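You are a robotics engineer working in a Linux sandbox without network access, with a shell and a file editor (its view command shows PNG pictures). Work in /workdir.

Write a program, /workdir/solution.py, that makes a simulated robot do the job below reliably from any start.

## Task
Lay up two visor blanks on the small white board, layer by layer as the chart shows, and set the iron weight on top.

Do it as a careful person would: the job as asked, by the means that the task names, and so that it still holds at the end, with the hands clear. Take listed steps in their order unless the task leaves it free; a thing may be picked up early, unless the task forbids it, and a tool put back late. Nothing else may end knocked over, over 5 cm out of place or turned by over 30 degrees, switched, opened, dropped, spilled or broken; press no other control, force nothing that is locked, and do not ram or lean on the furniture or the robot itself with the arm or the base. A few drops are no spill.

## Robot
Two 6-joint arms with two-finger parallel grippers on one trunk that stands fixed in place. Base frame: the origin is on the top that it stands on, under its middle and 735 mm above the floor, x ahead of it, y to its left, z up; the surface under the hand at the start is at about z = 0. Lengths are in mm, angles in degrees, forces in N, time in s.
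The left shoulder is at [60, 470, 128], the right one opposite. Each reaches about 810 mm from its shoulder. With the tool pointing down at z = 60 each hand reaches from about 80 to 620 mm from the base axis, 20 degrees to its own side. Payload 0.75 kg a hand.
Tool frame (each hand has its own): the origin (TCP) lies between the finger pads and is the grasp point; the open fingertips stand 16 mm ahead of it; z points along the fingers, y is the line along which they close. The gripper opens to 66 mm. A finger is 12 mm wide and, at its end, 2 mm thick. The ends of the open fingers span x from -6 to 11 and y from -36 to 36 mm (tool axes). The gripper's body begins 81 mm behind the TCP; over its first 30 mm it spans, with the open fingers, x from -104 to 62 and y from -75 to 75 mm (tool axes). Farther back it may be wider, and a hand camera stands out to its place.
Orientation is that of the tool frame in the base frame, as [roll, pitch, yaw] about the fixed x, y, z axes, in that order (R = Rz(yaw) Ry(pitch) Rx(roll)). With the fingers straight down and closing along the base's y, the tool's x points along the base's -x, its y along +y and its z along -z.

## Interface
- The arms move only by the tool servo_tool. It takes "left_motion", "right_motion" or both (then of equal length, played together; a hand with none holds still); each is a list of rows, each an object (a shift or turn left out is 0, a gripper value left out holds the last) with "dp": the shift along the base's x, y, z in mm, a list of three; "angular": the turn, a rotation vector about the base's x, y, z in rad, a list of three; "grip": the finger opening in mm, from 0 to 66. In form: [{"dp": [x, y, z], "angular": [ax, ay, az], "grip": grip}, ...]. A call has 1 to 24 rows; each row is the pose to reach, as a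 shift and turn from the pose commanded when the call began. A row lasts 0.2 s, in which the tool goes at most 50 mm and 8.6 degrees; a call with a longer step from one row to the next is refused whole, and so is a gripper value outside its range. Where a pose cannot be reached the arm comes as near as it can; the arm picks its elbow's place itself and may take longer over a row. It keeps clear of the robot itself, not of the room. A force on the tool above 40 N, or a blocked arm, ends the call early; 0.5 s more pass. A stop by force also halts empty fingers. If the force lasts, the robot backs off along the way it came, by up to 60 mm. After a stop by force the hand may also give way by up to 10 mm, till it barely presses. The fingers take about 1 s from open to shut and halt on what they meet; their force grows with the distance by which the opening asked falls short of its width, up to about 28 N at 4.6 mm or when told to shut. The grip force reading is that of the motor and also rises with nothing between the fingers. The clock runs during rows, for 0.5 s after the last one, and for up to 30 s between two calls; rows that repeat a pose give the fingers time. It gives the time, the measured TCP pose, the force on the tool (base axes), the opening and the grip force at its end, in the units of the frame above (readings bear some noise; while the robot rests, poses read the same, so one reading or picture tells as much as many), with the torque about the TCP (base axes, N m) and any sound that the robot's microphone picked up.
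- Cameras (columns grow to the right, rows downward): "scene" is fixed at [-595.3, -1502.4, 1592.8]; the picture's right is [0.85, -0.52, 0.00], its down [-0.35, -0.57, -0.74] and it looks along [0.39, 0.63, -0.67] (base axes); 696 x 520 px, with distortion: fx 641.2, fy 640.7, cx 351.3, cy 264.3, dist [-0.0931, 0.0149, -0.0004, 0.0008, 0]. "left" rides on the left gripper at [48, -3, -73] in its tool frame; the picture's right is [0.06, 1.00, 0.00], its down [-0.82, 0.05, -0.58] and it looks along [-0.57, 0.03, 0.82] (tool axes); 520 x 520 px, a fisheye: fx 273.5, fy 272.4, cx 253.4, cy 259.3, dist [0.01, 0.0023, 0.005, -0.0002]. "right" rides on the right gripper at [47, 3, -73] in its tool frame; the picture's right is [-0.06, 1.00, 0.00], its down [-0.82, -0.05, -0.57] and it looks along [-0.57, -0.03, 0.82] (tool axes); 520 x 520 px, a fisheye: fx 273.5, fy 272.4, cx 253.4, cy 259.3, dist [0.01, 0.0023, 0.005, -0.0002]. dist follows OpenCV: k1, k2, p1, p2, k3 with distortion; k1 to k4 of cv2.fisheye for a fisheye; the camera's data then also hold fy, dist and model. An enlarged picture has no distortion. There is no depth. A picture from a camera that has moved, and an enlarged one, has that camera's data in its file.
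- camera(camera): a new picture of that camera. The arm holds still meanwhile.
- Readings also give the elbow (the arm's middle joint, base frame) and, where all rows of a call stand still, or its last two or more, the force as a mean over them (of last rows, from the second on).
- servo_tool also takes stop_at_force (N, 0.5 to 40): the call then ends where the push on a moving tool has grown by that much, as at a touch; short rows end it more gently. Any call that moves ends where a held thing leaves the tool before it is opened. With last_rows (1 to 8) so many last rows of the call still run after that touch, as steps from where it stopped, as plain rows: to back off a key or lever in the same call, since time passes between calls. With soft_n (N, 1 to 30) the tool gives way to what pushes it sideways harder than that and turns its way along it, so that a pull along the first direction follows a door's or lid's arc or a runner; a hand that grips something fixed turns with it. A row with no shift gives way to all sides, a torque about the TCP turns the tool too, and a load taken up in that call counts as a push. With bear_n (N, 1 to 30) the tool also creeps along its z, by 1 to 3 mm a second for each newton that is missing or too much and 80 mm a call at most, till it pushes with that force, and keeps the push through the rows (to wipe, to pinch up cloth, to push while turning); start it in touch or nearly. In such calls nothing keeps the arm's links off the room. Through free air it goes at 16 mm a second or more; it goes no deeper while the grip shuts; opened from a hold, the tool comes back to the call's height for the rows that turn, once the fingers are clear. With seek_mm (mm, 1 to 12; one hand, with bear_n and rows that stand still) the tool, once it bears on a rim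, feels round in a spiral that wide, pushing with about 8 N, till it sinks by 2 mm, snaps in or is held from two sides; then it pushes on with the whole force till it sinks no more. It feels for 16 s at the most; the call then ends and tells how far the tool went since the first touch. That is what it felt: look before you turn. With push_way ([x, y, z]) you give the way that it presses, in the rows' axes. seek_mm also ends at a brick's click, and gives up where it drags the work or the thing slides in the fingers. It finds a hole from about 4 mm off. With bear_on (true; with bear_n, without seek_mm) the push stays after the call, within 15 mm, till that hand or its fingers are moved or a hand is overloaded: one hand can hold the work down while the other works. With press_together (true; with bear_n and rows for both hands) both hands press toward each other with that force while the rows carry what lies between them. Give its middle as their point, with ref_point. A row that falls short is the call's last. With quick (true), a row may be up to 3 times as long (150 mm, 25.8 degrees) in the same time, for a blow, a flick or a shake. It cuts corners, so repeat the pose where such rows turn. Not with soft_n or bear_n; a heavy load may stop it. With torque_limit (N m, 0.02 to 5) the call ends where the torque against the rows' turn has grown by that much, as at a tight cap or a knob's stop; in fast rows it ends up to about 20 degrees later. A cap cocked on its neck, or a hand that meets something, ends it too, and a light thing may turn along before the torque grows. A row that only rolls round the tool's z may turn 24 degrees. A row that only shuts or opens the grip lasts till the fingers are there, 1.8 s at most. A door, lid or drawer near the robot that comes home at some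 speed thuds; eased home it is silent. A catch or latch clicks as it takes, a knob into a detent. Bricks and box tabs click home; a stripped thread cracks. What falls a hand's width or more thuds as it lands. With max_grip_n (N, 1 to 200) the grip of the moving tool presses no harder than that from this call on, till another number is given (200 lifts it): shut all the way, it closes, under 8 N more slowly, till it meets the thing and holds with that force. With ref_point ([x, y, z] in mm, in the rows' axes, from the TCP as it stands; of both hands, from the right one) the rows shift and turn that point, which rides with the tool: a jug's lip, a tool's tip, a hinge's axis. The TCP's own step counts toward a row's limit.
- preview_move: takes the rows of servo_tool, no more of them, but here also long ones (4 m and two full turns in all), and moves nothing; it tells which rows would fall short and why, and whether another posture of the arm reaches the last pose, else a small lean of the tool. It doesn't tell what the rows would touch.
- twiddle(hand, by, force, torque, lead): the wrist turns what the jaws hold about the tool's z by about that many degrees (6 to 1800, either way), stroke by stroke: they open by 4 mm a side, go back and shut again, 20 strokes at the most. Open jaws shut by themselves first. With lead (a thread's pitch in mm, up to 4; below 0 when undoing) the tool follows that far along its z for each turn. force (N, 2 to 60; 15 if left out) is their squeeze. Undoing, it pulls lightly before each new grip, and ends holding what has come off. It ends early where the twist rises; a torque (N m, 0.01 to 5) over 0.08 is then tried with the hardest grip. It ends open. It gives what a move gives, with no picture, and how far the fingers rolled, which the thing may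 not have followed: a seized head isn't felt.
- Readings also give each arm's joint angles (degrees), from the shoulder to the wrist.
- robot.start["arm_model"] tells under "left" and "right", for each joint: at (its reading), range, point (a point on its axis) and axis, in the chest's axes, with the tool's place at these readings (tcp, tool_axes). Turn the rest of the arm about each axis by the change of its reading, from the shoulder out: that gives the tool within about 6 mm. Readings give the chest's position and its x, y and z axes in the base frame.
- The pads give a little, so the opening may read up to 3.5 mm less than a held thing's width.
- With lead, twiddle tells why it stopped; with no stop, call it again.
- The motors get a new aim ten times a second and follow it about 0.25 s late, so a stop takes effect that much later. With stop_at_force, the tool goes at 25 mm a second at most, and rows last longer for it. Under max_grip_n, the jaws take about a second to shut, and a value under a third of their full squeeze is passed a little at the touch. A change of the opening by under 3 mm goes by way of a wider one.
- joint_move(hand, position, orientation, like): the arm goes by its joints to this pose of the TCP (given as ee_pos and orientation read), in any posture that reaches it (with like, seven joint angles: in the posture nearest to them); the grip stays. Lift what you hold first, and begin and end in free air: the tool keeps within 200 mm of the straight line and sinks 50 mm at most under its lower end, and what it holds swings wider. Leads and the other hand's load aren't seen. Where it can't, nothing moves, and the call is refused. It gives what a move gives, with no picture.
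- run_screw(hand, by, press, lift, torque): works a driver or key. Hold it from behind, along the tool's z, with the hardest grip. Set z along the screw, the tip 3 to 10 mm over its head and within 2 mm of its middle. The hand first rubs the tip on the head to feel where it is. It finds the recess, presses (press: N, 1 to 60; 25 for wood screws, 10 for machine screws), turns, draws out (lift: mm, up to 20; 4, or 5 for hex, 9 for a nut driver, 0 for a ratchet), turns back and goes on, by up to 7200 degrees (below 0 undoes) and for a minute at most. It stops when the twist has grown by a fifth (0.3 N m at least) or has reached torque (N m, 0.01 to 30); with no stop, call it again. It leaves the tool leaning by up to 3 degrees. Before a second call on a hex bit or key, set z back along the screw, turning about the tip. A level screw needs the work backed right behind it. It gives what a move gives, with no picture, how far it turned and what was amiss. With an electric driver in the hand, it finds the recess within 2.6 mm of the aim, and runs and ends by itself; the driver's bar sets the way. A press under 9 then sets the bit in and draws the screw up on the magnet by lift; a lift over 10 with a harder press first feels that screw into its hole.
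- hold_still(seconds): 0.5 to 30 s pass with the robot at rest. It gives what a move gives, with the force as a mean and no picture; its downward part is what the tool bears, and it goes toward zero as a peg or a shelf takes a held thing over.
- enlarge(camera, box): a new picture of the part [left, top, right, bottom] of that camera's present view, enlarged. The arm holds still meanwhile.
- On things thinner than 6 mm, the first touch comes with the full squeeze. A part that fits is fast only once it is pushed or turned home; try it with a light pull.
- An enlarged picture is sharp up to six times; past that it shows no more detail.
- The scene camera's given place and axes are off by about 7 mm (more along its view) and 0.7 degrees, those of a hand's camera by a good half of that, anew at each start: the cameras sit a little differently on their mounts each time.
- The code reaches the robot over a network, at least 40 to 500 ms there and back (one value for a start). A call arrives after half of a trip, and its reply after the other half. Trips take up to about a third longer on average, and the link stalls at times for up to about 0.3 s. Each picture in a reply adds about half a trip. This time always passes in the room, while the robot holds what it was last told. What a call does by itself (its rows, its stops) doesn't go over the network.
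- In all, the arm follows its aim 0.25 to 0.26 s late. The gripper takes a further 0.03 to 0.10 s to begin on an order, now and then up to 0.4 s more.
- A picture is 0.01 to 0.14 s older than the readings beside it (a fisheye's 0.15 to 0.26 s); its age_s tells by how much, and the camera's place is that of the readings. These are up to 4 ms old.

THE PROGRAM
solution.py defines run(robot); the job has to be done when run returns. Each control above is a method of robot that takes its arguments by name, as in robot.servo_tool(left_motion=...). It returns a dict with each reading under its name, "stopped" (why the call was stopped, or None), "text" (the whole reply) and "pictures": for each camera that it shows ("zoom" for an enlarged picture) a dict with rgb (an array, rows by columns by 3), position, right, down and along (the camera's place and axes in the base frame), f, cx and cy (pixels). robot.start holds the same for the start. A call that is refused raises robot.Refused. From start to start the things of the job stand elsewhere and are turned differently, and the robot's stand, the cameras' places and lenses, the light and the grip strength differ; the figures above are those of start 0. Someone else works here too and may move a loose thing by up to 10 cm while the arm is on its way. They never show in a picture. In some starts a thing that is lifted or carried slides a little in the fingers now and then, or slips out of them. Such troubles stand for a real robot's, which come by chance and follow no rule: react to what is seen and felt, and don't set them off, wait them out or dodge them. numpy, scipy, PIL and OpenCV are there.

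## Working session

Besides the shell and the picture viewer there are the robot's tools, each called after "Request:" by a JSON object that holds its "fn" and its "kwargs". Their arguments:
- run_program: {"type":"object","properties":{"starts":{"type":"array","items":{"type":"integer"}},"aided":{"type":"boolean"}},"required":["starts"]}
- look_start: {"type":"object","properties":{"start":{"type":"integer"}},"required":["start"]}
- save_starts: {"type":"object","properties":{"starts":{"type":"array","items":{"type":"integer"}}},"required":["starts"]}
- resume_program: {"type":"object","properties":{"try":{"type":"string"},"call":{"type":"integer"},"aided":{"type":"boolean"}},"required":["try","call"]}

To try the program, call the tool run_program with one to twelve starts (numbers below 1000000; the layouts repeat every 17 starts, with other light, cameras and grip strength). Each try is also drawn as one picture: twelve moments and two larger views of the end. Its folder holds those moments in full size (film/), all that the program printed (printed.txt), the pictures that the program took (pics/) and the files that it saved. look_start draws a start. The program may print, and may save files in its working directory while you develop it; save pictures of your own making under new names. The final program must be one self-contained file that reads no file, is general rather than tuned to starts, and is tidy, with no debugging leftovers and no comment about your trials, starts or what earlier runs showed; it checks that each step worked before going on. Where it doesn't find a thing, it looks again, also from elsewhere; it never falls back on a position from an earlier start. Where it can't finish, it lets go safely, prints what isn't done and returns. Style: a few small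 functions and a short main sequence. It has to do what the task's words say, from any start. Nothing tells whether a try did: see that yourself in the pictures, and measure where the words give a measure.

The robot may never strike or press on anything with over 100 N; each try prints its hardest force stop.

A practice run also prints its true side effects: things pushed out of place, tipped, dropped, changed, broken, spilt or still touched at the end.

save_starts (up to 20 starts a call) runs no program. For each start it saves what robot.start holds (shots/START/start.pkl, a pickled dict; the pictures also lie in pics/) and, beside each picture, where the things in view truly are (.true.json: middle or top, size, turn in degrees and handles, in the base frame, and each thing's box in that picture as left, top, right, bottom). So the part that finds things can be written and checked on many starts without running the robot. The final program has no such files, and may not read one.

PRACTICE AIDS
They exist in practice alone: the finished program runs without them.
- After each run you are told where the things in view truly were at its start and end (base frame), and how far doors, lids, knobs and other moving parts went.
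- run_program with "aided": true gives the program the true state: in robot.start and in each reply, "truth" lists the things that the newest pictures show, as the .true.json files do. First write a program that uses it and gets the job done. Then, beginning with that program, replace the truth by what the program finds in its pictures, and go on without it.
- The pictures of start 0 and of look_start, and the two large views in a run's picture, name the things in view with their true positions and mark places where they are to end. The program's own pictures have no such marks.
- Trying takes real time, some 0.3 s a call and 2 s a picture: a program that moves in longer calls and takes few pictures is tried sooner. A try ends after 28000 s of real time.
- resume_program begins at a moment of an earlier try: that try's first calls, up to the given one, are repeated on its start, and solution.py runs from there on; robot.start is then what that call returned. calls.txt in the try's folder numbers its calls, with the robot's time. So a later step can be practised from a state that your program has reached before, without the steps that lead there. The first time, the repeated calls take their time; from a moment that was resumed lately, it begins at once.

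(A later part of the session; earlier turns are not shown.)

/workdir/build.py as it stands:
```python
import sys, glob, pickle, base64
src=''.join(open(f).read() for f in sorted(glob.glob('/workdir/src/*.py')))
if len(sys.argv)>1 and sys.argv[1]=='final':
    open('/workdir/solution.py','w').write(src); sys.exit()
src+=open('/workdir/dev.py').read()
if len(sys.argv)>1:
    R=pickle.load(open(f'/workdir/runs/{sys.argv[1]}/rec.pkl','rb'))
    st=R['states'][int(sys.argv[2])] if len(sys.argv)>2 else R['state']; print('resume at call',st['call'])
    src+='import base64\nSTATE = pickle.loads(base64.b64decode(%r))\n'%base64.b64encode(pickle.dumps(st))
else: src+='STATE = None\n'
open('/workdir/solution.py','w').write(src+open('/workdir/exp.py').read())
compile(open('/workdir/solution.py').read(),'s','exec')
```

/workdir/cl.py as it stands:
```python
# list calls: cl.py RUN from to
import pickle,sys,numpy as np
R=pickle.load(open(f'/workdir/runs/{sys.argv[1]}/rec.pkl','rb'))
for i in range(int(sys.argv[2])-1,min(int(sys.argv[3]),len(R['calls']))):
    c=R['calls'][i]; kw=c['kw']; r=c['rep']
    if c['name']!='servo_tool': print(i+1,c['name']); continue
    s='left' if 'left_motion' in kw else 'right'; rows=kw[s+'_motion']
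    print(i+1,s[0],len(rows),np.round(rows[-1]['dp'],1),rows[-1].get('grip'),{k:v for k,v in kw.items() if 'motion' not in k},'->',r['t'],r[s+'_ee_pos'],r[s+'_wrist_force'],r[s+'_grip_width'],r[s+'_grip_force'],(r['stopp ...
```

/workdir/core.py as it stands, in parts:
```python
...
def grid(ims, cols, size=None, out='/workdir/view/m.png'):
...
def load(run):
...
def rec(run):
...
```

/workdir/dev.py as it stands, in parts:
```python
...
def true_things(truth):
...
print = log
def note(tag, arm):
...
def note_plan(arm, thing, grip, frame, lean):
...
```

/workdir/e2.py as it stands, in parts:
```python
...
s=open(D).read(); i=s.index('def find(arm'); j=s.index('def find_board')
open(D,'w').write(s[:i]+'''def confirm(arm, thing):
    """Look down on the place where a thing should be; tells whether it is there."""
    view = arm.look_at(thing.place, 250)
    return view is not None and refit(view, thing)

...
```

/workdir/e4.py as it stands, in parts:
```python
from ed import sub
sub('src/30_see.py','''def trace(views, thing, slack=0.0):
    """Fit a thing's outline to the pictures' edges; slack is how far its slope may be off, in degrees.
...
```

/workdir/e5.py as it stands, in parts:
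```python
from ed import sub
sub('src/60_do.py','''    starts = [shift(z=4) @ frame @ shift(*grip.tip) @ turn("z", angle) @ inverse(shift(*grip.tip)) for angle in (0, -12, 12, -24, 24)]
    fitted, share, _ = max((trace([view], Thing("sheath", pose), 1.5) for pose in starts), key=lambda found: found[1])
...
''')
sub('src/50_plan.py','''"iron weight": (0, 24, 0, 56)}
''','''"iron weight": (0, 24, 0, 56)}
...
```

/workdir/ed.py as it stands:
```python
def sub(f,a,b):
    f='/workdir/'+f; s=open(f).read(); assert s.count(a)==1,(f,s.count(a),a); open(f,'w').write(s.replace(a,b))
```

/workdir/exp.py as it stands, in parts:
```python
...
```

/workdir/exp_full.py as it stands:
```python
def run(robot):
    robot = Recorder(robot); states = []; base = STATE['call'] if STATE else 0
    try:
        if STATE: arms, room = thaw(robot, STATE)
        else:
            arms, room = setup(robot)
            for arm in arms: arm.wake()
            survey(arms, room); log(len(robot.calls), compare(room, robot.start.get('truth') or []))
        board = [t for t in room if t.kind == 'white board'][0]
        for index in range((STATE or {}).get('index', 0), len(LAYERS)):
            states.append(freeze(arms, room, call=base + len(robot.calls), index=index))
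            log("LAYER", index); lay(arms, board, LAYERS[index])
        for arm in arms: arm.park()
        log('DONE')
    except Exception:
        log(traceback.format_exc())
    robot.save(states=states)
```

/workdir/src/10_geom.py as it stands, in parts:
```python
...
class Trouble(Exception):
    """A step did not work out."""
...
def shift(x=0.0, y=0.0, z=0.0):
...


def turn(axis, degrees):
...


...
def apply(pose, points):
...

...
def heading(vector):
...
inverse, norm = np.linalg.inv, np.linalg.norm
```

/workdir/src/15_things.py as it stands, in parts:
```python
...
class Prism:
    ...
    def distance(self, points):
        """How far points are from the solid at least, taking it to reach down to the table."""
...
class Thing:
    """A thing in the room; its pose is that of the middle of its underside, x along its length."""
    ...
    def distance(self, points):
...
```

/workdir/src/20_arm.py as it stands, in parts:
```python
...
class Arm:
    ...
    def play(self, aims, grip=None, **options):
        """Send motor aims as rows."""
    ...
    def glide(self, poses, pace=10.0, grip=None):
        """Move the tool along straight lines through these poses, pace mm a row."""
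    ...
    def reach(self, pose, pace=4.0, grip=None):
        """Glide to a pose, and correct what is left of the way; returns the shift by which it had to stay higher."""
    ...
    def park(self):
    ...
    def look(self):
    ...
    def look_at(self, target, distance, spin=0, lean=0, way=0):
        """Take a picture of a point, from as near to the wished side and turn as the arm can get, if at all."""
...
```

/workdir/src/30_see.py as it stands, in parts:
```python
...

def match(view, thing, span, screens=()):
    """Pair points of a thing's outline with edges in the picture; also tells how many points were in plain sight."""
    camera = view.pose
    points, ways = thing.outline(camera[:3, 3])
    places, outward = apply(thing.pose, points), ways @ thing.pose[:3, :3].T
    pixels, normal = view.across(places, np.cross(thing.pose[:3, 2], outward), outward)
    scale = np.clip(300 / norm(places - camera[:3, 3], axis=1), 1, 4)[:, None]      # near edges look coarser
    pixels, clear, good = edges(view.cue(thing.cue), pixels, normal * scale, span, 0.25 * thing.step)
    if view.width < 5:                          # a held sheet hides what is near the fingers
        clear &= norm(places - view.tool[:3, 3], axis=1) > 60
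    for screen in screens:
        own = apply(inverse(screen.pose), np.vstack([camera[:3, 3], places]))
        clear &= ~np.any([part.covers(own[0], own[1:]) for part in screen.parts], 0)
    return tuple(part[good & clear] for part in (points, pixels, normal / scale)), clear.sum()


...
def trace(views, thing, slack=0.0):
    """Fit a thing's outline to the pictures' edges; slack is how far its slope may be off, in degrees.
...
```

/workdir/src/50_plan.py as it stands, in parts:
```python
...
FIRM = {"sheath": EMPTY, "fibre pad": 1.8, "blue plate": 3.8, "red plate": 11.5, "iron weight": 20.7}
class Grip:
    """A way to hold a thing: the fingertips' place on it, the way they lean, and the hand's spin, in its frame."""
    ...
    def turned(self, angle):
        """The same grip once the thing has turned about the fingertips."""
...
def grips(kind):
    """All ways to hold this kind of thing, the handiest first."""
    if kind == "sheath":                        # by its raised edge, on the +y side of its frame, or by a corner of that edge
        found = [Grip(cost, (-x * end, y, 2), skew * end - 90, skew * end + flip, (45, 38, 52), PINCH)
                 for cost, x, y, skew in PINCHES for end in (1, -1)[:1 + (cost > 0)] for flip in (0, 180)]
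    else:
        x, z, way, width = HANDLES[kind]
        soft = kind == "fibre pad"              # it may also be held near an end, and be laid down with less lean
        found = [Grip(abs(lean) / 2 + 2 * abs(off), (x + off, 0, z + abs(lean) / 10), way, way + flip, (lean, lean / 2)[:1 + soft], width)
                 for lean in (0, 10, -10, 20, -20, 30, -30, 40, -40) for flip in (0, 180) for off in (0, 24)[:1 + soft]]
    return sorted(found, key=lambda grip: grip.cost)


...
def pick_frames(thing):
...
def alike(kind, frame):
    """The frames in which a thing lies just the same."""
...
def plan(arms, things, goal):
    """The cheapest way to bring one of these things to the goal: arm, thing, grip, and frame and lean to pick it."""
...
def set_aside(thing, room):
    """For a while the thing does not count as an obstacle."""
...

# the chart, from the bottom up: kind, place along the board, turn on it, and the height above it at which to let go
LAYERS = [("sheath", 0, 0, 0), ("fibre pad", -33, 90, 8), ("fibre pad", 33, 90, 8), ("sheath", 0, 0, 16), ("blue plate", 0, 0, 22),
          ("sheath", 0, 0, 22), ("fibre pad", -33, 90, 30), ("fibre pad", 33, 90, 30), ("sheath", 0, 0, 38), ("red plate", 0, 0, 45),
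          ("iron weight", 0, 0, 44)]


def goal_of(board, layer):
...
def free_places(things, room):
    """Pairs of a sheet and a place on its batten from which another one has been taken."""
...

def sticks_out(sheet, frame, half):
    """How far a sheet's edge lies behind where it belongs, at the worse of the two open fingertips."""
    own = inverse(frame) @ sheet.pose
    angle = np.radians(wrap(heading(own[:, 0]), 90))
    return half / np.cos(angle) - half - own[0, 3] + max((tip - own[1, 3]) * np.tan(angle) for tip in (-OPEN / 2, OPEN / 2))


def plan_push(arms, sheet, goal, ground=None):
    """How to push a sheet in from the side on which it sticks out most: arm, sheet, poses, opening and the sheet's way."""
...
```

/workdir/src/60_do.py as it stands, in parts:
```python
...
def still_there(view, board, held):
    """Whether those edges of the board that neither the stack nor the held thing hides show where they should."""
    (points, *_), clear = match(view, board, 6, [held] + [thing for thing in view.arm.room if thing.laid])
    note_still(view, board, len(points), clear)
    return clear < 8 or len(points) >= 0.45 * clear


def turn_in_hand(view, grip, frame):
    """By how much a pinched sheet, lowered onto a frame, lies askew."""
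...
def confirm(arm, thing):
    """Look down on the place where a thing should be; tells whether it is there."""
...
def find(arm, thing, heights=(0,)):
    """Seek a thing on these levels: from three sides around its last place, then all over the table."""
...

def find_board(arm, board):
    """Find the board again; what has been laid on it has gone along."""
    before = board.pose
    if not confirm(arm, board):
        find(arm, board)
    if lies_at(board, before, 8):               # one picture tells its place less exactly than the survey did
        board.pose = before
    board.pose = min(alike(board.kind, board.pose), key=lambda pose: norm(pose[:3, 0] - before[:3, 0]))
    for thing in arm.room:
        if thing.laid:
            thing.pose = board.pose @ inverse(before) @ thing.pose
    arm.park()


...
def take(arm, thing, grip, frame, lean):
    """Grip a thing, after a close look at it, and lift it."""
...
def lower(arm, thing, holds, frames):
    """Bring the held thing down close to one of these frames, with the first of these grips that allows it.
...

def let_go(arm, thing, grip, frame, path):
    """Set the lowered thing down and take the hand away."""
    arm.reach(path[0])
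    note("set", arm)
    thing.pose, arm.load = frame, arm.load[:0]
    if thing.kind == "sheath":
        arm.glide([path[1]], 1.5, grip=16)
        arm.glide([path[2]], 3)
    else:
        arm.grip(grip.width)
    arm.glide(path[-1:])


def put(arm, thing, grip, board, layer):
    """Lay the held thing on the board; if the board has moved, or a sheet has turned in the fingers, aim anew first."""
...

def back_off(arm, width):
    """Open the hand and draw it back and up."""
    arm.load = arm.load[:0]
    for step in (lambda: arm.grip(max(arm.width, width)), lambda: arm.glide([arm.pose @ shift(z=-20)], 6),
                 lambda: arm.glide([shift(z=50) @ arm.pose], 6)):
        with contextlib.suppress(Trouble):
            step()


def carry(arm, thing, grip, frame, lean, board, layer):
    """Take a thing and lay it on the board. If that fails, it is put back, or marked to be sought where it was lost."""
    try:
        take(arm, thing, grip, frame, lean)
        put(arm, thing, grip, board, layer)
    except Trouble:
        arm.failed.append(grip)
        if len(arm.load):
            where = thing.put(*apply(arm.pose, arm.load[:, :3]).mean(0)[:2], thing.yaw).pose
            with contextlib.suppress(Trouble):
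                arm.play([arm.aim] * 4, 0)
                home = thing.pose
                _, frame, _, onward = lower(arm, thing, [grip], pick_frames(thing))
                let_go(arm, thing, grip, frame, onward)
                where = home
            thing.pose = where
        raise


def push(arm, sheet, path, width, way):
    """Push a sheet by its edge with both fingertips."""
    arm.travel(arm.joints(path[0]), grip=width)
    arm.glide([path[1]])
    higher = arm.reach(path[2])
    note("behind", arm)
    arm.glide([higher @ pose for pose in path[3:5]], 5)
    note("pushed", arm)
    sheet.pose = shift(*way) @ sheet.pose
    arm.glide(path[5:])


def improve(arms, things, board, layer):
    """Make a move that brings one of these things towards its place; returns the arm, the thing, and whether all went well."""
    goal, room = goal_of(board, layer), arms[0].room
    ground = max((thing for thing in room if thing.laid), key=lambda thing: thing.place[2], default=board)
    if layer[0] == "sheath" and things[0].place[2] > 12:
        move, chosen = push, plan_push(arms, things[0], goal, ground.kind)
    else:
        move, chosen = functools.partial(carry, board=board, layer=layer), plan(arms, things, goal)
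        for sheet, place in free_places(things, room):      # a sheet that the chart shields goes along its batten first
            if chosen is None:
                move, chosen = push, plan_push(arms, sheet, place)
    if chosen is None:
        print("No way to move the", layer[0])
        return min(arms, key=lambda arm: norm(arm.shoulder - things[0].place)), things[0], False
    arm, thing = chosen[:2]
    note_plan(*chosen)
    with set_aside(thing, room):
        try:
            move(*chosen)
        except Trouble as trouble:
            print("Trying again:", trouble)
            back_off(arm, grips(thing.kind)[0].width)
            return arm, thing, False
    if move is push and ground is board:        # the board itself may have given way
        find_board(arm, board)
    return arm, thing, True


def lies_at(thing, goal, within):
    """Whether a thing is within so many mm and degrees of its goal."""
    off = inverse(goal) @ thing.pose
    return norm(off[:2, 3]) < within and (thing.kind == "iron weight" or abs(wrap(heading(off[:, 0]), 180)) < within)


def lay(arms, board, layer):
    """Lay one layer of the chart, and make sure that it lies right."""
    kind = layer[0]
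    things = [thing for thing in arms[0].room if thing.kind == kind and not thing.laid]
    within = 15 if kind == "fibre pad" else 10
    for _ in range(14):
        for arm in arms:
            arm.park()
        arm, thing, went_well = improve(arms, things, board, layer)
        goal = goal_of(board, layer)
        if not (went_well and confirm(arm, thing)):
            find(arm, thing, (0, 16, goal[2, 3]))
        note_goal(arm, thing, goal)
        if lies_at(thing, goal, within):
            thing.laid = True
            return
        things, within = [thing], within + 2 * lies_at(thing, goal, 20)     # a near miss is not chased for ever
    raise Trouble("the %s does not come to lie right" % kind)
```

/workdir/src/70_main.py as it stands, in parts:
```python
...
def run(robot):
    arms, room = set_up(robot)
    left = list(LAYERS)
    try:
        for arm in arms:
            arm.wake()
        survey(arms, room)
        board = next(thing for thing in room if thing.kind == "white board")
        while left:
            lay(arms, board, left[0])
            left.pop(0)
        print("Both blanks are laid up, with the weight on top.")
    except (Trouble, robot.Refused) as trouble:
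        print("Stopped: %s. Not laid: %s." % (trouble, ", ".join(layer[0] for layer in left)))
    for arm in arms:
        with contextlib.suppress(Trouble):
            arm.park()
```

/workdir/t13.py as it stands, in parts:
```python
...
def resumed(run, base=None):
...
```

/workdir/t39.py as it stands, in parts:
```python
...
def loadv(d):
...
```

```bash
cd /workdir && grep -A60 "LAYER 10" runs/035_start38/dev.txt | cut -c1-170; python3 t29.py 035_start38 335 476 | cut -c1-200 | sed 's/sh \[0, -2, 17\].*bl/bl/' | head -40
```

```text
LAYER 10
TAKE iron weight right [ 136. -340.    0.] (0, 0, 28.0) 0 180 40
   fit 336 iron weight 0.81 moved [3. 0.] 0.0 err iron w [3. 4. 0.] -1.0
   down 338 tip [ 138.8 -340.7   27. ] w 56.4 [-1.8, -2.5, -1.1] 0.1 
   shut 340 tip [ 138.8 -340.7   27. ] w 22.3 [0.9, 0.0, 0.5] 33.2 
   up 341 tip [ 139.8 -339.1  108.6] w 22.3 [0.5, 0.1, -10.5] 33.0 
   still 345 white board 30 36
   set 350 tip [244.2 182.5  86.9] w 19.3 [2.2, 18.4, -4.5] 33.6 
   fit 355 iron weight 0.44 moved [-3.1 -0.7] -0.0 err iron w [ -4.9 -22.9  16. ] 62.5
   fit 397 iron weight 0.71 moved [16.3 13.5] -58.5 err iron w [-6.9  1.1 16. ] 4.0
   SEEN [-3.6 20.9  0. ] 1.5 TRUE off goal [  3.4  20.  -16. ] yaw -2.5 tilt 0.0
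TAKE iron weight left [242.1 203.1  60. ] (0, 0, 24.0) 0 0 0
   fit 400 iron weight 0.63 moved [-1.  1.] 0.0 err iron w [-7.9  2.1 16. ] 4.0
   down 401 tip [240.4 203.7  83.1] w 56.9 [0.9, -0.6, 5.0] 0.0 
   shut 403 tip [240.7 204.2  82.7] w 23.8 [1.4, -2.2, 0.7] 33.5 
   up 404 tip [240.  205.3 160.8] w 23.8 [0.4, -1.8, -10.5] 33.2 
   still 407 white board 45 45
   set 409 tip [244.9 182.4  84.3] w 22.1 [-0.9, 3.6, 4.9] 32.8 
   fit 413 iron weight 0.64 moved [  7.7 -26.8] 0.0 err iron w [-2.9  2.1 20. ] 1.5
   SEEN [  7.7 -26.8   0. ] 0.0 TRUE off goal [ 10.7 -28.9 -20. ] yaw -1.5 tilt 0.0
TAKE iron weight left [252.1 155.1  60. ] (0, 0, 24.0) 0 0 0
   fit 417 iron weight 0.63 moved [-4.  -1.1] 0.0 err iron w [-6.9  1.1 20. ] 1.5
   down 421 tip [248.2 153.7  83.5] w 55.9 [-3.2, 3.3, -2.8] 0.1 
   shut 423 tip [248.7 152.8  84.6] w 24.9 [2.1, -4.4, 0.5] 32.9 
   up 424 tip [248.  156.  159.2] w 24.4 [-0.4, -2.0, -11.3] 32.7 
   still 427 white board 45 45
   set 429 tip [244.9 182.8  84.9] w 24.3 [0.1, 0.8, 5.5] 33.0 
   fit 433 iron weight 0.59 moved [ 4.3 28.1] 0.0 err iron w [-2.9  2.1 19. ] 1.5
   SEEN [ 4.3 28.1  0. ] 0.0 TRUE off goal [  7.2  26.1 -19. ] yaw -1.5 tilt 0.0
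TAKE iron weight left [250.1 210.1  60. ] (0, 0, 24.0) 0 0 0
   fit 437 iron weight 0.59 moved [-2.1  1.9] 0.0 err iron w [-4.9  4.1 19. ] 1.5
   down 440 tip [247.5 212.6  84.2] w 55.9 [1.5, -4.0, -2.9] 0.0 
   shut 442 tip [248.  212.4  85.3] w 24.9 [0.9, -0.4, 1.1] 32.6 
   up 443 tip [247.8 213.4 160.6] w 24.8 [1.0, -0.2, -10.9] 33.4 
   still 446 white board 45 45
   set 449 tip [245.2 182.8  84.4] w 24.8 [-2.8, 3.5, 7.6] 33.0 
   fit 453 iron weight 0.22 moved [-10.3 -28.3] 0.0 err iron w [-12.9  96.1  60. ] -4.5
   fit 459 iron weight 0.69 moved [   4.3 -123.9] 1.5 err iron w [-0.9  0.1  0. ] -3.0
   SEEN [   4.3 -123.9  -60. ] 1.5 TRUE off goal [   5.2 -124.   -60. ] yaw 4.5 tilt 0.0
TAKE iron weight left [246.1  58.1   0. ] (0, 0, 24.0) 0 0 0
   fit 463 iron weight 0.88 moved [0. 1.] 0.0 err iron w [-0.9  1.1  0. ] -3.0
   down 464 tip [246.3  58.6  23.8] w 55.9 [0.5, 0.2, 3.5] 0.1 
   shut 466 tip [245.3  58.2  23.8] w 21.3 [1.2, -2.1, 0.1] 33.2 
   up 467 tip [243.7  61.   95.1] w 21.3 [-0.9, -0.9, -11.6] 33.2 
   still 470 white board 31 45
   set 471 tip [246.  182.2  84.9] w 21.3 [1.6, -0.4, 0.0] 33.2 
   fit 475 iron weight 0.46 moved [4.9 5.1] 0.0 err iron w [ 0.1  6.1 20. ] 56.5
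   SEEN [4.9 5.1 0. ] 0.0 TRUE off goal [  4.9  -1.  -20. ] yaw -56.5 tilt 0.0
DONE
  336 sh [0,-2,17] fi [33,2,24] fi [-32,-1,24] sh [-2,-2,31] sh [0,2,38] bl [1,3,44] fi [-31,-1,45] fi [35,0,45] sh [3,0,54] re [5,-1,67]
  345 sh [0,-2,17] fi [33,2,24] fi [-32,-1,24] sh [-2,-2,31] sh [0,2,38] bl [1,3,44] fi [-31,-1,45] fi [35,0,45] sh [3,0,54] re [5,-1,67] ir [-3,-5,105]
  355 sh [0,-2,17] fi [33,1,22] fi [-32,-2,22] sh [-2,-3,27] sh [0,0,33] fi [-32,-5,37] fi [34,-4,38] bl [1,0,39] sh [2,-6,43] re [3,-10,56] ir [-2,-22,73]
  357 sh [0,-2,17] fi [33,1,22] fi [-32,-2,22] sh [-2,-3,27] sh [0,0,33] fi [-32,-5,37] fi [34,-4,38] bl [1,0,39] sh [2,-6,43] re [3,-10,56] ir [-2,-22,73]
  359 sh [0,-2,17] fi [33,1,22] fi [-32,-2,22] sh [-2,-3,27] sh [0,0,33] fi [-32,-5,37] fi [34,-4,38] bl [1,0,39] sh [2,-6,43] re [3,-10,56] ir [-2,-22,73]
  361 sh [0,-2,17] fi [33,1,22] fi [-32,-2,22] sh [-2,-3,27] sh [0,0,33] fi [-32,-5,37] fi [34,-4,38] bl [1,0,39] sh [2,-6,43] re [3,-10,56] ir [-2,-22,73]
  363 sh [0,-2,17] fi [33,1,22] fi [-32,-2,22] sh [-2,-3,27] sh [0,0,33] fi [-32,-5,37] fi [34,-4,38] bl [1,0,39] sh [2,-6,43] re [3,-10,56] ir [-2,-22,73]
  365 sh [0,-2,17] fi [33,1,22] fi [-32,-2,22] sh [-2,-3,27] sh [0,0,33] fi [-32,-5,37] fi [34,-4,38] bl [1,0,39] sh [2,-6,43] re [3,-10,56] ir [-2,-22,73]
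  367 sh [0,-2,17] fi [33,1,22] fi [-32,-2,22] sh [-2,-3,27] sh [0,0,33] fi [-32,-5,37] fi [34,-4,38] bl [1,0,39] sh [2,-6,43] re [3,-10,56] ir [-2,-22,73]
  369 sh [0,-2,17] fi [33,1,22] fi [-32,-2,22] sh [-2,-3,27] sh [0,0,33] fi [-32,-5,37] fi [34,-4,38] bl [1,0,39] sh [2,-6,43] re [3,-10,56] ir [-2,-22,73]
  371 sh [0,-2,17] fi [33,1,22] fi [-32,-2,22] sh [-2,-3,27] sh [0,0,33] fi [-32,-5,37] fi [34,-4,38] bl [1,0,39] sh [2,-6,43] re [3,-10,56] ir [-2,-22,73]
  373 sh [0,-2,17] fi [33,1,22] fi [-32,-2,22] sh [-2,-3,27] sh [0,0,33] fi [-32,-5,37] fi [34,-4,38] bl [1,0,39] sh [2,-6,43] re [3,-10,56] ir [-2,-22,73]
  375 sh [0,-2,17] fi [33,1,22] fi [-32,-2,22] sh [-2,-3,27] sh [0,0,33] fi [-32,-5,37] fi [34,-4,38] bl [1,0,39] sh [2,-6,43] re [3,-10,56] ir [-2,-22,73]
  377 sh [0,-2,17] fi [33,1,22] fi [-32,-2,22] sh [-2,-3,27] sh [0,0,33] fi [-32,-5,37] fi [34,-4,38] bl [1,0,39] sh [2,-6,43] re [3,-10,56] ir [-2,-22,73]
  380 sh [0,-2,17] fi [33,1,22] fi [-32,-2,22] sh [-2,-3,27] sh [0,0,33] fi [-32,-5,37] fi [34,-4,38] bl [1,0,39] sh [2,-6,43] re [3,-10,56] ir [-2,-22,73]
  382 sh [0,-2,17] fi [33,1,22] fi [-32,-2,22] sh [-2,-3,27] sh [0,0,33] fi [-32,-5,37] fi [34,-4,38] bl [1,0,39] sh [2,-6,43] re [3,-10,56] ir [-2,-22,73]
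  384 sh [0,-2,17] fi [33,1,22] fi [-32,-2,22] sh [-2,-3,27] sh [0,0,33] fi [-32,-5,37] fi [34,-4,38] bl [1,0,39] sh [2,-6,43] re [3,-10,56] ir [-2,-22,73]
  386 sh [0,-2,17] fi [33,1,22] fi [-32,-2,22] sh [-2,-3,27] sh [0,0,33] fi [-32,-5,37] fi [34,-4,38] bl [1,0,39] sh [2,-6,43] re [3,-10,56] ir [-2,-22,73]
  388 sh [0,-2,17] fi [33,1,22] fi [-32,-2,22] sh [-2,-3,27] sh [0,0,33] fi [-32,-5,37] fi [34,-4,38] bl [1,0,39] sh [2,-6,43] re [3,-10,56] ir [-2,-22,73]
  390 sh [0,-2,17] fi [33,1,22] fi [-32,-2,22] sh [-2,-3,27] sh [0,0,33] fi [-32,-5,37] fi [34,-4,38] bl [1,0,39] sh [2,-6,43] re [3,-10,56] ir [-2,-22,73]
  392 sh [0,-2,17] fi [33,1,22] fi [-32,-2,22] sh [-2,-3,27] sh [0,0,33] fi [-32,-5,37] fi [34,-4,38] bl [1,0,39] sh [2,-6,43] re [3,-10,56] ir [-2,-22,73]
  394 sh [0,-2,17] fi [33,1,22] fi [-32,-2,22] sh [-2,-3,27] sh [0,0,33] fi [-32,-5,37] fi [34,-4,38] bl [1,0,39] sh [2,-6,43] re [3,-10,56] ir [-2,-22,73]
  396 sh [0,-2,17] fi [33,1,22] fi [-32,-2,22] sh [-2,-3,27] sh [0,0,33] fi [-32,-5,37] fi [34,-4,38] bl [1,0,39] sh [2,-6,43] re [3,-10,56] ir [-2,-22,73]
  400 sh [0,-2,17] fi [33,1,22] fi [-32,-2,22] sh [-2,-3,27] sh [0,0,33] fi [-32,-5,37] fi [34,-4,38] bl [1,0,39] sh [2,-6,43] re [3,-10,56] ir [-2,-22,73]
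  407 sh [0,-2,17] fi [33,2,23] fi [-32,-1,23] sh [-2,-1,30] sh [0,2,37] fi [-31,-1,43] bl [1,3,43] fi [35,0,44] sh [3,0,52] re [3,-1,65] ir [-9,4,88]
  413 sh [0,-2,17] fi [33,3,22] fi [-32,0,22] sh [-2,0,28] sh [0,5,33] fi [-32,4,38] bl [1,7,39] fi [34,5,40] sh [2,9,44] re [2,13,56] ir [-10,27,72]
  417 sh [0,-2,17] fi [33,3,22] fi [-32,0,22] sh [-2,0,28] sh [0,5,33] fi [-32,4,38] bl [1,7,39] fi [34,5,40] sh [2,9,44] re [2,13,56] ir [-10,27,72]
  427 sh [0,-2,17] fi [33,2,23] fi [-32,-1,23] sh [-2,-1,31] sh [0,2,37] bl [2,4,43] fi [-31,-1,44] fi [35,0,44] sh [3,1,52] re [4,3,66] ir [-6,-4,90]
  433 sh [0,-2,17] fi [33,1,22] fi [-32,-2,22] sh [-2,-4,27] sh [0,-1,34] fi [-31,-7,38] fi [35,-6,39] bl [2,-1,40] sh [2,-9,44] re [2,-11,57] ir [-6,-28,72]
  437 sh [0,-2,17] fi [33,1,22] fi [-32,-2,22] sh [-2,-4,27] sh [0,-1,34] fi [-31,-7,38] fi [35,-6,39] bl [2,-1,40] sh [2,-9,44] re [2,-11,57] ir [-6,-28,72]
  446 sh [0,-2,17] fi [33,2,23] fi [-32,-1,23] sh [-2,-1,29] sh [0,3,35] fi [-31,0,41] bl [2,4,41] fi [35,1,42] sh [3,2,49] re [3,1,63] ir [-4,4,85]
  453 sh [0,-2,17] fi [33,2,24] fi [-32,-1,24] sh [-2,-1,32] sh [1,1,38] bl [2,6,43] fi [-30,0,47] fi [35,3,48] re [1,54,48] sh [4,11,61]
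  455 sh [0,-2,17] fi [33,2,24] fi [-32,-1,24] sh [-2,-1,32] sh [1,0,39] bl [2,5,44] fi [-30,-1,47] fi [35,0,47] re [2,55,49] sh [4,10,65]
  457 sh [0,-2,17] fi [33,2,24] fi [-32,-1,24] sh [-2,-2,33] sh [1,0,39] bl [2,5,44] fi [-30,-1,47] fi [35,0,47] re [2,55,49] sh [3,9,65]
  459 sh [0,-2,17] fi [33,2,24] fi [-32,-1,24] sh [-2,-2,33] sh [1,0,39] bl [2,5,44] fi [-30,-1,47] fi [35,0,47] re [2,55,49] sh [3,9,65]
  463 sh [0,-2,17] fi [33,2,24] fi [-32,-1,24] sh [-2,-2,33] sh [1,0,39] bl [2,5,44] fi [-30,-1,47] fi [35,0,47] re [2,55,49] sh [3,9,65]
  470 sh [0,-2,17] fi [33,2,24] fi [-32,-1,24] sh [-2,-2,32] sh [1,-1,39] bl [2,4,44] fi [-31,-3,47] fi [35,-2,47] sh [3,4,61] ir [-3,0,100]
  475 sh [0,-2,17] fi [-32,-1,21] fi [33,2,22] sh [-2,-2,26] sh [0,-2,33] fi [-31,-4,37] fi [34,-3,38] bl [2,3,38] sh [3,1,44] ir [-4,-1,66]
```

```bash
cd /workdir && python3 cl.py 035_start38 340 355 | cut -c1-200; python3 - <<'E'
exec(open('/workdir/t13.py').read().split("if __name__")[0])
arms,room,V=resumed('035_start38')
ims=[V[n].lens['rgb'][:,:,::-1] for n in (336,345,355,400)]
grid(ims,4,390)
for n in (345,355,407,427,446):
    print(n,[(t['name'][:4],t['centre'],t.get('tilt')) for t in V[n].truth if t['name'][:3] in('iro','red')])
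E
```

```text
340 r 4 [0. 0. 0.] 0.0 {'max_grip_n': 200} -> 737.0 [151.8, -335.8, 38.3] [0.9, 0.0, 0.5] 22.3 33.2 
341 r 11 [ 0.4  1.3 85.6] None {} -> 739.8 [152.8, -334.6, 120.1] [0.5, 0.1, -10.5] 22.3 33.0 
342 r 24 [ 91.8 270.5 104.2] None {} -> 745.4 [244.5, -66.3, 220.3] [-3.5, -9.4, -7.2] 22.1 33.3 
343 r 23 [ -8.5 232.7 -72.8] None {} -> 750.5 [236.8, 165.7, 137.0] [-2.7, -16.5, -7.1] 19.3 33.1 
344 r 4 [ -1.4   2.8 -25.7] None {} -> 751.9 [236.3, 170.9, 116.2] [0.4, 2.1, -1.3] 19.3 32.8 
345 camera
346 r 5 [ -0.6   0.8 -22.1] None {} -> 753.6 [235.9, 171.6, 97.5] [1.1, 2.0, 0.1] 19.3 32.8 
347 r 1 [ 0.1 -0.6 14.9] None {} -> 754.4 [235.3, 171.2, 95.0] [1.8, 10.9, -2.0] 19.3 33.0 
348 r 2 [ 1.4  1.1 16. ] None {} -> 755.5 [235.0, 170.6, 95.5] [0.5, 3.5, -7.2] 19.3 32.8 
349 r 1 [ 1.3 -0.1  3.1] None {} -> 756.4 [237.2, 170.7, 97.7] [1.5, 6.6, -6.8] 19.3 32.5 
350 r 1 [-2.2 -0.6 -2.4] None {} -> 757.1 [235.0, 171.5, 97.4] [2.2, 18.4, -4.5] 19.3 33.6 
351 r 4 [ -0.3   0.4 -10.4] 56.0 {'max_grip_n': 200} -> 758.5 [235.0, 172.5, 102.7] [1.5, 6.1, -1.7] 56.2 0.1 
352 r 8 [ 2.  -5.3 77.1] None {} -> 760.7 [236.2, 170.3, 187.4] [-1.8, -9.5, -4.4] 56.2 0.1 
353 r 24 [-12.4 -62.7  -1.1] 66.0 {} -> 766.1 [224.6, 108.9, 181.3] [2.6, 13.8, 1.8] 66.0 0.0 
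354 r 7 [ -3.6 -16.6  -1.6] 66.0 {} -> 768.3 [221.8, 91.7, 180.8] [3.1, 12.3, 1.8] 66.0 0.0 
355 camera
345 [('red ', [241.0, 181.0, 67.0], 0), ('iron', [249.0, 185.0, 105.0], 6)]
355 [('red ', [243.0, 190.0, 56.0], 13), ('iron', [249.0, 202.0, 73.0], 13)]
407 [('red ', [243.0, 181.0, 65.0], 3), ('iron', [255.0, 176.0, 88.0], 10)]
427 [('red ', [242.0, 177.0, 66.0], 4), ('iron', [252.0, 184.0, 90.0], 11)]
446 [('red ', [243.0, 179.0, 63.0], 7), ('iron', [250.0, 176.0, 85.0], 11)]
```

View /workdir/view/m.png

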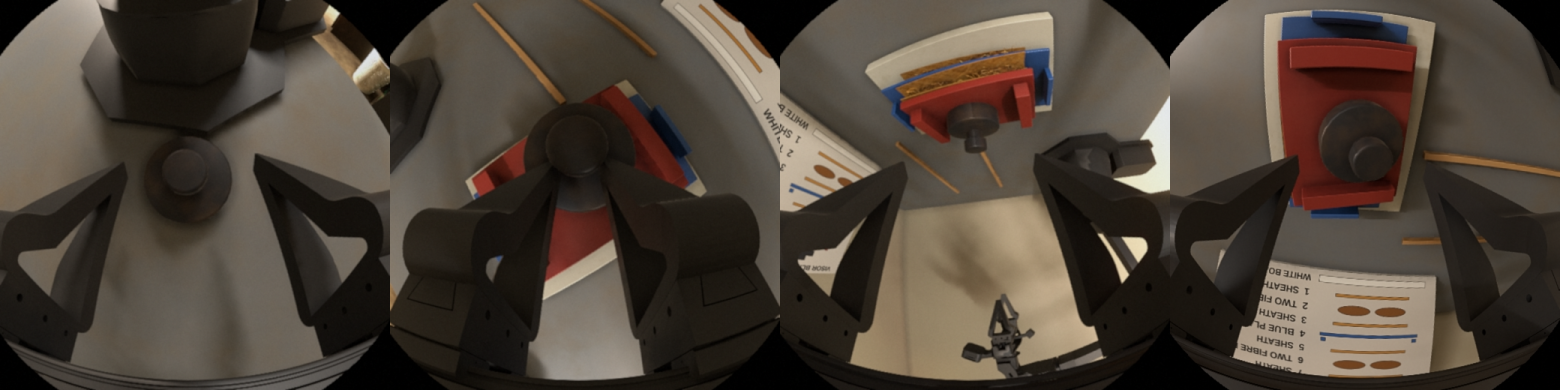

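```bash
cd /workdir && python3 - <<'E'
import json
for t in json.load(open('shots/4/pics/000_scene.true.json'))['things']:
    if 'iron' in t['name']: print(t)
E
cat > t45.py <<'E'
exec(open('/workdir/t13.py').read().split("if __name__")[0])
import re,glob
res=[];out=[]
for d in sorted(glob.glob('/workdir/runs/03[25]*')):
    run=d.split('/')[-1]
    if run in('032_start21',): continue
    arms,room,V=resumed(run); R=pickle.load(open(d+'/rec.pkl','rb')); L=open(d+'/dev.txt').read().split('\n'); last=None
    for l in L:
        w=l.split()
        if not w: continue
        if w[0]=='fit': last=int(w[1])
        if w[0]=='LAYER' and int(w[1])>0 or w[0]=='DONE':
            i=int(w[1]) if w[0]=='LAYER' else 11; st=[s for s in R['states'] if s['index']==min(i,10)][0]
            board=[Thing(k,p) for k,p in st['room'] if k=='white board'][0]; v=V[last]
            f,sh,_=trace([v],board); o=inverse(board.pose)@f.pose
            res.append((i-1,sh,norm(o[:2,3]),abs(heading(o[:,0]))))
            out.append(dict(run=run,n=last,layer=i-1,arm={k:x for k,x in v.arm.__dict__.items() if k not in('robot','room','other')},lens=v.lens,reading=v.reading,width=v.width,room=st['room'],laid=st['laid'],truth=v.truth))
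res=np.array(res); pickle.dump(out,open('after.pkl','wb'))
for i in range(11):
    r=res[res[:,0]==i]; print(i,len(r),'share',np.percentile(r[:,1],[0,10,50]),'off',np.percentile(r[:,2],[50,90,100]),'yaw',r[:,3].max().round(1))
E
python3 t45.py
```

```text
{'name': 'iron weight', 'centre': [136.0, -344.0, 23.0], 'size': [62.0, 62.0, 46.0], 'yaw': 1.0, 'tilt': 0, 'foot_top_z': [0.0, 46.0], 'box': [554, 249, 588, 281]}
0 17 share [1. 1. 1.] off [0.89 1.69 3.32] yaw 0.4
1 17 share [0.95 1.   1.  ] off [0.66 2.35 3.25] yaw 0.9
2 17 share [0.9  0.98 1.  ] off [0.72 1.74 1.96] yaw 1.0
3 17 share [1. 1. 1.] off [1.29 1.96 3.7 ] yaw 0.3
4 17 share [0.77 0.8  0.83] off [1.07 1.94 2.08] yaw 1.0
5 17 share [0.81 0.82 0.85] off [1.09 2.24 2.95] yaw 0.3
6 17 share [0.48 0.8  0.87] off [0.66 2.62 6.61] yaw 0.6
7 17 share [0.8  0.82 0.88] off [0.68 1.72 2.03] yaw 0.5
8 17 share [0.76 0.81 0.85] off [1.2  2.41 2.55] yaw 0.6
9 17 share [0.45 0.74 0.87] off [0.75 2.65 4.56] yaw 1.1
10 16 share [0.67 0.83 0.91] off [1.04 1.64 7.6 ] yaw 0.5
```

```bash
cd /workdir && cat > t46.py <<'E'
exec(open('/workdir/t39.py').read().split("if __name__")[0])
D=pickle.load(open('after.pkl','rb'))
for kind,layer,sink in (('blue plate',4,4),('red plate',9,7),('iron weight',10,9),('red plate',10,18)):
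    for dz,slack in ((0,0),(sink,0),(sink,2)):
        r=[]
        for d in D:
            if d['layer']!=layer: continue
            v=loadv(d); board=[Thing(k,p) for k,p in d['room'] if k=='white board'][0]
            goal=goal_of(board,[l for l in LAYERS if l[0]==kind][0]); T=[t for t in true_things(d['truth']) if t.kind==kind]; B=[t for t in true_things(d['truth']) if t.kind=='white board'][0]
            f,sh,_=trace([v],Thing(kind,shift(z=-dz)@goal),slack)
            r.append((sh,norm((f.place-board.place-T[0].place+B.place)[:2]) if T else 99))
        r=np.array(r); print(kind,layer,dz,slack,'share',np.sort(r[:,0])[[0,1,2,8]],'err',np.sort(r[:,1])[[8,-3,-2,-1]])
E
python3 t46.py
```

```text
blue plate 4 0 0 share [0.54 0.6  0.63 0.78] err [1.59 2.74 2.83 4.12]
blue plate 4 4 0 share [0.79 0.79 0.81 0.83] err [1.7  2.16 2.59 3.51]
blue plate 4 4 2 share [0.79 0.79 0.79 0.82] err [1.61 2.21 2.59 3.59]
red plate 9 0 0 share [0.48 0.51 0.54 0.61] err [1.52 2.53 3.41 4.26]
red plate 9 7 0 share [0.8  0.82 0.82 0.86] err [1.31 2.09 2.58 3.6 ]
red plate 9 7 2 share [0.83 0.89 0.91 0.96] err [1.18 1.88 2.5  3.94]
iron weight 10 0 0 share [0.46 0.48 0.55 0.66] err [4.47 6.32 7.28 8.  ]
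iron weight 10 9 0 share [0.51 0.56 0.6  0.7 ] err [1.41 2.83 3.   3.16]
iron weight 10 9 2 share [0.51 0.56 0.6  0.7 ] err [1.41 2.83 3.   3.16]
red plate 10 0 0 share [0.32 0.38 0.43 0.46] err [ 4.09  8.13  8.28 84.28]
red plate 10 18 0 share [0.37 0.54 0.63 0.86] err [ 1.86  2.37  2.95 85.9 ]
red plate 10 18 2 share [0.43 0.82 0.83 0.97] err [ 1.83  2.47  3.13 89.21]
```

```bash
cd /workdir && rm -rf src_bak_035 && cp -r src src_bak_035 && cat > e6.py <<'E'
from ed import sub
P='src/50_plan.py'; D='src/60_do.py'; M='src/70_main.py'
sub(P,'''        soft = kind == "fibre pad"              # it may also be held near an end, and be laid down with less lean
        found = [Grip(abs(lean) / 2 + 2 * abs(off), (x + off, 0, z + abs(lean) / 10), way, way + flip, (lean, lean / 2)[:1 + soft], width)
                 for lean in (0, 10, -10, 20, -20, 30, -30, 40, -40) for flip in (0, 180) for off in (0, 24)[:1 + soft]]
''','''        found = []
        for lean, flip in itertools.product((0, 10, -10, 20, -20, 30, -30, 40, -40), (0, 180)):
            tip = np.array([x, 0, z + abs(lean) / 10])
            if kind == "fibre pad":             # it may also be held near an end, and be laid down with less lean
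                found += [Grip(abs(lean) / 2 + 2 * off, tip + [off, 0, 0], way, way + flip, (lean, lean / 2), width) for off in (0, 24)]
            else:                               # leaning fingers reach past the middle
                found.append(Grip(abs(lean) / 2, tip + turn("z", way)[:3, 0] * lean / 6, way, way + flip, (lean,), width))
''')
sub(P,'''# the chart, from the bottom up: kind, place along the board, turn on it, and the height above it at which to let go
LAYERS = [("sheath", 0, 0, 0), ("fibre pad", -33, 90, 8), ("fibre pad", 33, 90, 8), ("sheath", 0, 0, 16), ("blue plate", 0, 0, 22),
          ("sheath", 0, 0, 22), ("fibre pad", -33, 90, 30), ("fibre pad", 33, 90, 30), ("sheath", 0, 0, 38), ("red plate", 0, 0, 45),
          ("iron weight", 0, 0, 44)]
''','''# the chart, from the bottom up: kind, place along the board, turn on it, and height above it
LAYERS = [("sheath", 0, 0, 0), ("fibre pad", -33, 90, 8), ("fibre pad", 33, 90, 8), ("sheath", 0, 0, 16), ("blue plate", 0, 0, 18),
          ("sheath", 0, 0, 22), ("fibre pad", -33, 90, 30), ("fibre pad", 33, 90, 30), ("sheath", 0, 0, 38), ("red plate", 0, 0, 38),
          ("iron weight", 0, 0, 35)]
SINK = {"blue plate": 4, "red plate": 7, "iron weight": 9}      # how far these settle on the pads once they are let go
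''')
sub(P,'''def sticks_out(''','''def spare_places(room, board):
    """Clear places on the table, the nearest to the board first."""
    places = [shift(x, y) for x in range(200, 451, 50) for y in range(-400, 401, 50)]
    clear = [place for place in places if all(thing.distance(place[:3, 3]) > 70 for thing in room)]
    return sorted(clear, key=lambda place: norm(place[:3, 3] - board.place))


def sticks_out(''')
s=open(D).read()
a=s.index('def let_go('); b=s.index('def back_off(')
s=s[:a]+'''def let_go(arm, thing, grip, path):
    """Set the lowered thing down and take the hand away."""
    arm.reach(path[0])
    note("set", arm)
    arm.load = arm.load[:0]
    if thing.kind == "sheath":
        arm.glide([path[1]], 1.5, grip=16)
        arm.glide([path[2]], 3)
    else:
        arm.grip(grip.width)
    arm.glide(path[-1:])


def put_down(arm, thing, grip, frames):
    """Lay the held thing on the table."""
    _, thing.pose, _, onward = lower(arm, thing, [grip], frames)
    let_go(arm, thing, grip, onward)


def put_on(arm, thing, grip, board, layer):
    """Lay the held thing on the board; if the board has moved, or a sheet has turned in the fingers, aim anew first."""
    holds, sink = [grip], shift(z=SINK.get(thing.kind, 0))
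    for tries_left in (2, 1, 0):
        grip, frame, back, onward = lower(arm, thing, holds, alike(thing.kind, sink @ goal_of(board, layer)))
        view = arm.look()
        askew = turn_in_hand(view, grip, frame) if thing.kind == "sheath" else 0
        on_board = still_there(view, board, Thing(thing.kind, shift(z=12) @ frame))
        firm = arm.width >= FIRM[thing.kind]
        if firm and (not tries_left or (on_board and abs(askew) < 7)):
            thing.pose = inverse(sink) @ frame
            return let_go(arm, thing, grip, onward)
        arm.glide(back, 7)
        if not firm:
            raise Trouble("the %s is slipping" % thing.kind)
        holds = [grip.turned(share * askew) for share in (1, 0.5, 0)]
        if not on_board:
            arm.park()
            find_board(arm.other, board)
            arm.other.park()


'''+s[b:]
a=s.index('def carry('); b=s.index('def push(')
s=s[:a]+'''def carry(arm, thing, grip, frame, lean, put):
    """Take a thing and put it somewhere. If that fails, it is put back, or marked to be sought where it was lost."""
    try:
        take(arm, thing, grip, frame, lean)
        put(arm, thing, grip)
    except Trouble:
        arm.failed.append(grip)
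        if len(arm.load):
            homes = pick_frames(thing)
            thing.pose = thing.put(*apply(arm.pose, arm.load[:, :3]).mean(0)[:2], thing.yaw).pose
            with contextlib.suppress(Trouble):
                arm.play([arm.aim] * 4, 0)
                put_down(arm, thing, grip, homes)
        raise


'''+s[b:]
a=s.index('def improve('); b=s.index('def lies_at(')
s=s[:a]+'''def next_move(arms, things, board, layer):
    """The move that brings one of these things towards its place: the function to call, and its arguments."""
    kind, goal, room = layer[0], goal_of(board, layer), arms[0].room
    if kind == "sheath" and things[0].place[2] > 12:
        ground = max((thing for thing in room if thing.laid), key=lambda thing: thing.place[2], default=board)
        return push, plan_push(arms, things[0], goal, ground.kind)
    if kind == "iron weight" and things[0].place[2] > 12:       # it stands askew there, and has to come level on the table first
        for place in spare_places(room, board):
            if chosen := plan(arms, things, place):
                return functools.partial(carry, put=functools.partial(put_down, frames=alike(kind, place))), chosen
    if chosen := plan(arms, things, goal):
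        return functools.partial(carry, put=functools.partial(put_on, board=board, layer=layer)), chosen
    pushes = (plan_push(arms, sheet, place) for sheet, place in free_places(things, room))
    return push, next(filter(None, pushes), None)               # a sheet that the chart shields goes along its batten first


def improve(arms, things, board, layer):
    """Make that move; returns the arm, the thing, and whether all went well."""
    move, chosen = next_move(arms, things, board, layer)
    if chosen is None:
        print("No way to move the", layer[0])
        return min(arms, key=lambda arm: norm(arm.shoulder - things[0].place)), things[0], False
    arm, thing = chosen[:2]
    note_plan(*chosen)
    with set_aside(thing, arm.room):
        try:
            move(*chosen)
        except Trouble as trouble:
            print("Trying again:", trouble)
            back_off(arm, grips(thing.kind)[0].width)
            return arm, thing, False
    return arm, thing, True


'''+s[b:]
open(D,'w').write(s)
sub(D,'''            thing.pose = board.pose @ inverse(before) @ thing.pose
    arm.park()
''','''            thing.pose = board.pose @ inverse(before) @ thing.pose
''')
sub(D,'''    within = 15 if kind == "fibre pad" else 10
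''','''    within = {"fibre pad": 15, "iron weight": 12}.get(kind, 10)
''')
sub(D,'''        goal = goal_of(board, layer)
        if not (went_well and confirm(arm, thing)):
''','''        find_board(arm, board)
        goal = goal_of(board, layer)
        if not (went_well and confirm(arm, thing)):
''')
sub(D,'''        if lies_at(thing, goal, within):
            thing.laid = True
            return
''','''        if lies_at(thing, goal, within):
            thing.laid = True
            return arm
''')
open(D,'a').write('''

def check_press(arm, board):
    """Make sure that the red plate has stayed under the weight."""
    plate = Thing("red plate", shift(z=-11) @ goal_of(board, LAYERS[-2]))
    view = arm.look_at(plate.place, 250)
    if view and trace([view], plate, 2)[1] < 0.6:
        raise Trouble("the red plate has slid out of its place")
''')
sub(M,'''            lay(arms, board, left[0])
            left.pop(0)
''','''            arm = lay(arms, board, left[0])
            if len(left) == 1:
                check_press(arm, board)
            left.pop(0)
''')
sub('exp_full.py','lay(arms, board, LAYERS[index])','arm = lay(arms, board, LAYERS[index])')
sub('exp_full.py','''        for arm in arms: arm.park()''','''        check_press(arm, board)
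        for arm in arms: arm.park()''')
E
python3 e6.py; sed -n '/^def lay/,$p' src/60_do.py
```

```text
def lay(arms, board, layer):
    """Lay one layer of the chart, and make sure that it lies right."""
    kind = layer[0]
    things = [thing for thing in arms[0].room if thing.kind == kind and not thing.laid]
    within = {"fibre pad": 15, "iron weight": 12}.get(kind, 10)
    for _ in range(14):
        for arm in arms:
            arm.park()
        arm, thing, went_well = improve(arms, things, board, layer)
        find_board(arm, board)
        goal = goal_of(board, layer)
        if not (went_well and confirm(arm, thing)):
            find(arm, thing, (0, 16, goal[2, 3]))
        note_goal(arm, thing, goal)
        if lies_at(thing, goal, within):
            thing.laid = True
            return arm
        things, within = [thing], within + 2 * lies_at(thing, goal, 20)     # a near miss is not chased for ever
    raise Trouble("the %s does not come to lie right" % kind)


def check_press(arm, board):
    """Make sure that the red plate has stayed under the weight."""
    plate = Thing("red plate", shift(z=-11) @ goal_of(board, LAYERS[-2]))
    view = arm.look_at(plate.place, 250)
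    if view and trace([view], plate, 2)[1] < 0.6:
        raise Trouble("the red plate has slid out of its place")
```

```bash
cd /workdir && cat > e7.py <<'E'
from ed import sub
D='src/60_do.py'; S='src/30_see.py'
sub(D,'''def let_go(arm, thing, grip, path):
    """Set the lowered thing down and take the hand away."""
    arm.reach(path[0])
    note("set", arm)
    arm.load = arm.load[:0]
''','''def let_go(arm, thing, grip, frame, path):
    """Set the lowered thing down, to rest in this frame, and take the hand away."""
    arm.reach(path[0])
    note("set", arm)
    thing.pose, arm.load = frame, arm.load[:0]
''')
sub(D,'''    _, thing.pose, _, onward = lower(arm, thing, [grip], frames)
    let_go(arm, thing, grip, onward)
''','''    _, frame, _, onward = lower(arm, thing, [grip], frames)
    let_go(arm, thing, grip, frame, onward)
''')
sub(D,'''            thing.pose = inverse(sink) @ frame
            return let_go(arm, thing, grip, onward)
''','''            return let_go(arm, thing, grip, inverse(sink) @ frame, onward)
''')
sub(D,'''    if not confirm(arm, board):
        find(arm, board)
    if lies_at(board, before, 8):               # one picture tells its place less exactly than the survey did
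''','''    if not (confirm(arm, board) and lies_at(board, before, 8)):
        find(arm, board)
    if lies_at(board, before, 8):               # these pictures tell its place less exactly than the survey did
''')
sub(D,'''match(view, board, 6, [held] + [thing for thing in view.arm.room if thing.laid])''','''match(view, board, 6, [held])''')
sub(S,'''def match(view, thing, span, screens=()):''','''def match(view, thing, span, held=()):''')
sub(S,'''    for screen in screens:
''','''    for screen in [*held, *(other for other in view.arm.room if other.place[2] > 12 and thing.kind == "white board")]:
''')
E
python3 e7.py; cat > t47.py <<'E'
exec(open('/workdir/t39.py').read().split("if __name__")[0])
D=pickle.load(open('after.pkl','rb')); res=[]
for d in D:
    v=loadv(d); board=[Thing(k,p) for k,p in d['room'] if k=='white board'][0]
    v.arm.room=[Thing(l[0],goal_of(board,l)) for l in LAYERS[:d['layer']+1]]
    f,sh,_=trace([v],board); o=inverse(board.pose)@f.pose; res.append((d['layer'],sh,norm(o[:2,3]),abs(heading(o[:,0]))))
res=np.array(res)
for i in (0,4,6,9,10):
    r=res[res[:,0]==i]; print(i,len(r),'share',np.percentile(r[:,1],[0,10,50]),'off',np.percentile(r[:,2],[50,90,100]),'yaw',r[:,3].max().round(1))
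E
python3 t47.py; grep -c . runs/035_start38/dev.txt; python3 build.py 035_start38 10
```

```text
0 17 share [1. 1. 1.] off [0.89 1.69 3.32] yaw 0.4
4 17 share [0.87 0.9  0.92] off [1.07 1.97 2.33] yaw 1.0
6 17 share [0.83 0.87 0.97] off [0.66 1.78 3.85] yaw 0.7
9 17 share [0.81 0.87 0.94] off [0.75 2.01 2.34] yaw 1.2
10 16 share [0.75 0.95 1.  ] off [0.83 1.61 1.75] yaw 0.5
163
resume at call 332
```

```bash
cd /workdir && cp exp_full.py exp.py && cat >> exp.py <<'E'
_put_on, _n = put_on, []
def put_on(arm, thing, grip, board, layer):
    _n.append(1)
    if len(_n) == 1: board = Thing(board.kind, board.pose @ shift(y=11))
    g = globals(); old = g['still_there']; g['still_there'] = lambda *a: True
    _put_on(arm, thing, grip, board, layer); g['still_there'] = old
E
python3 build.py 035_start38 10
```

```text
resume at call 332
```

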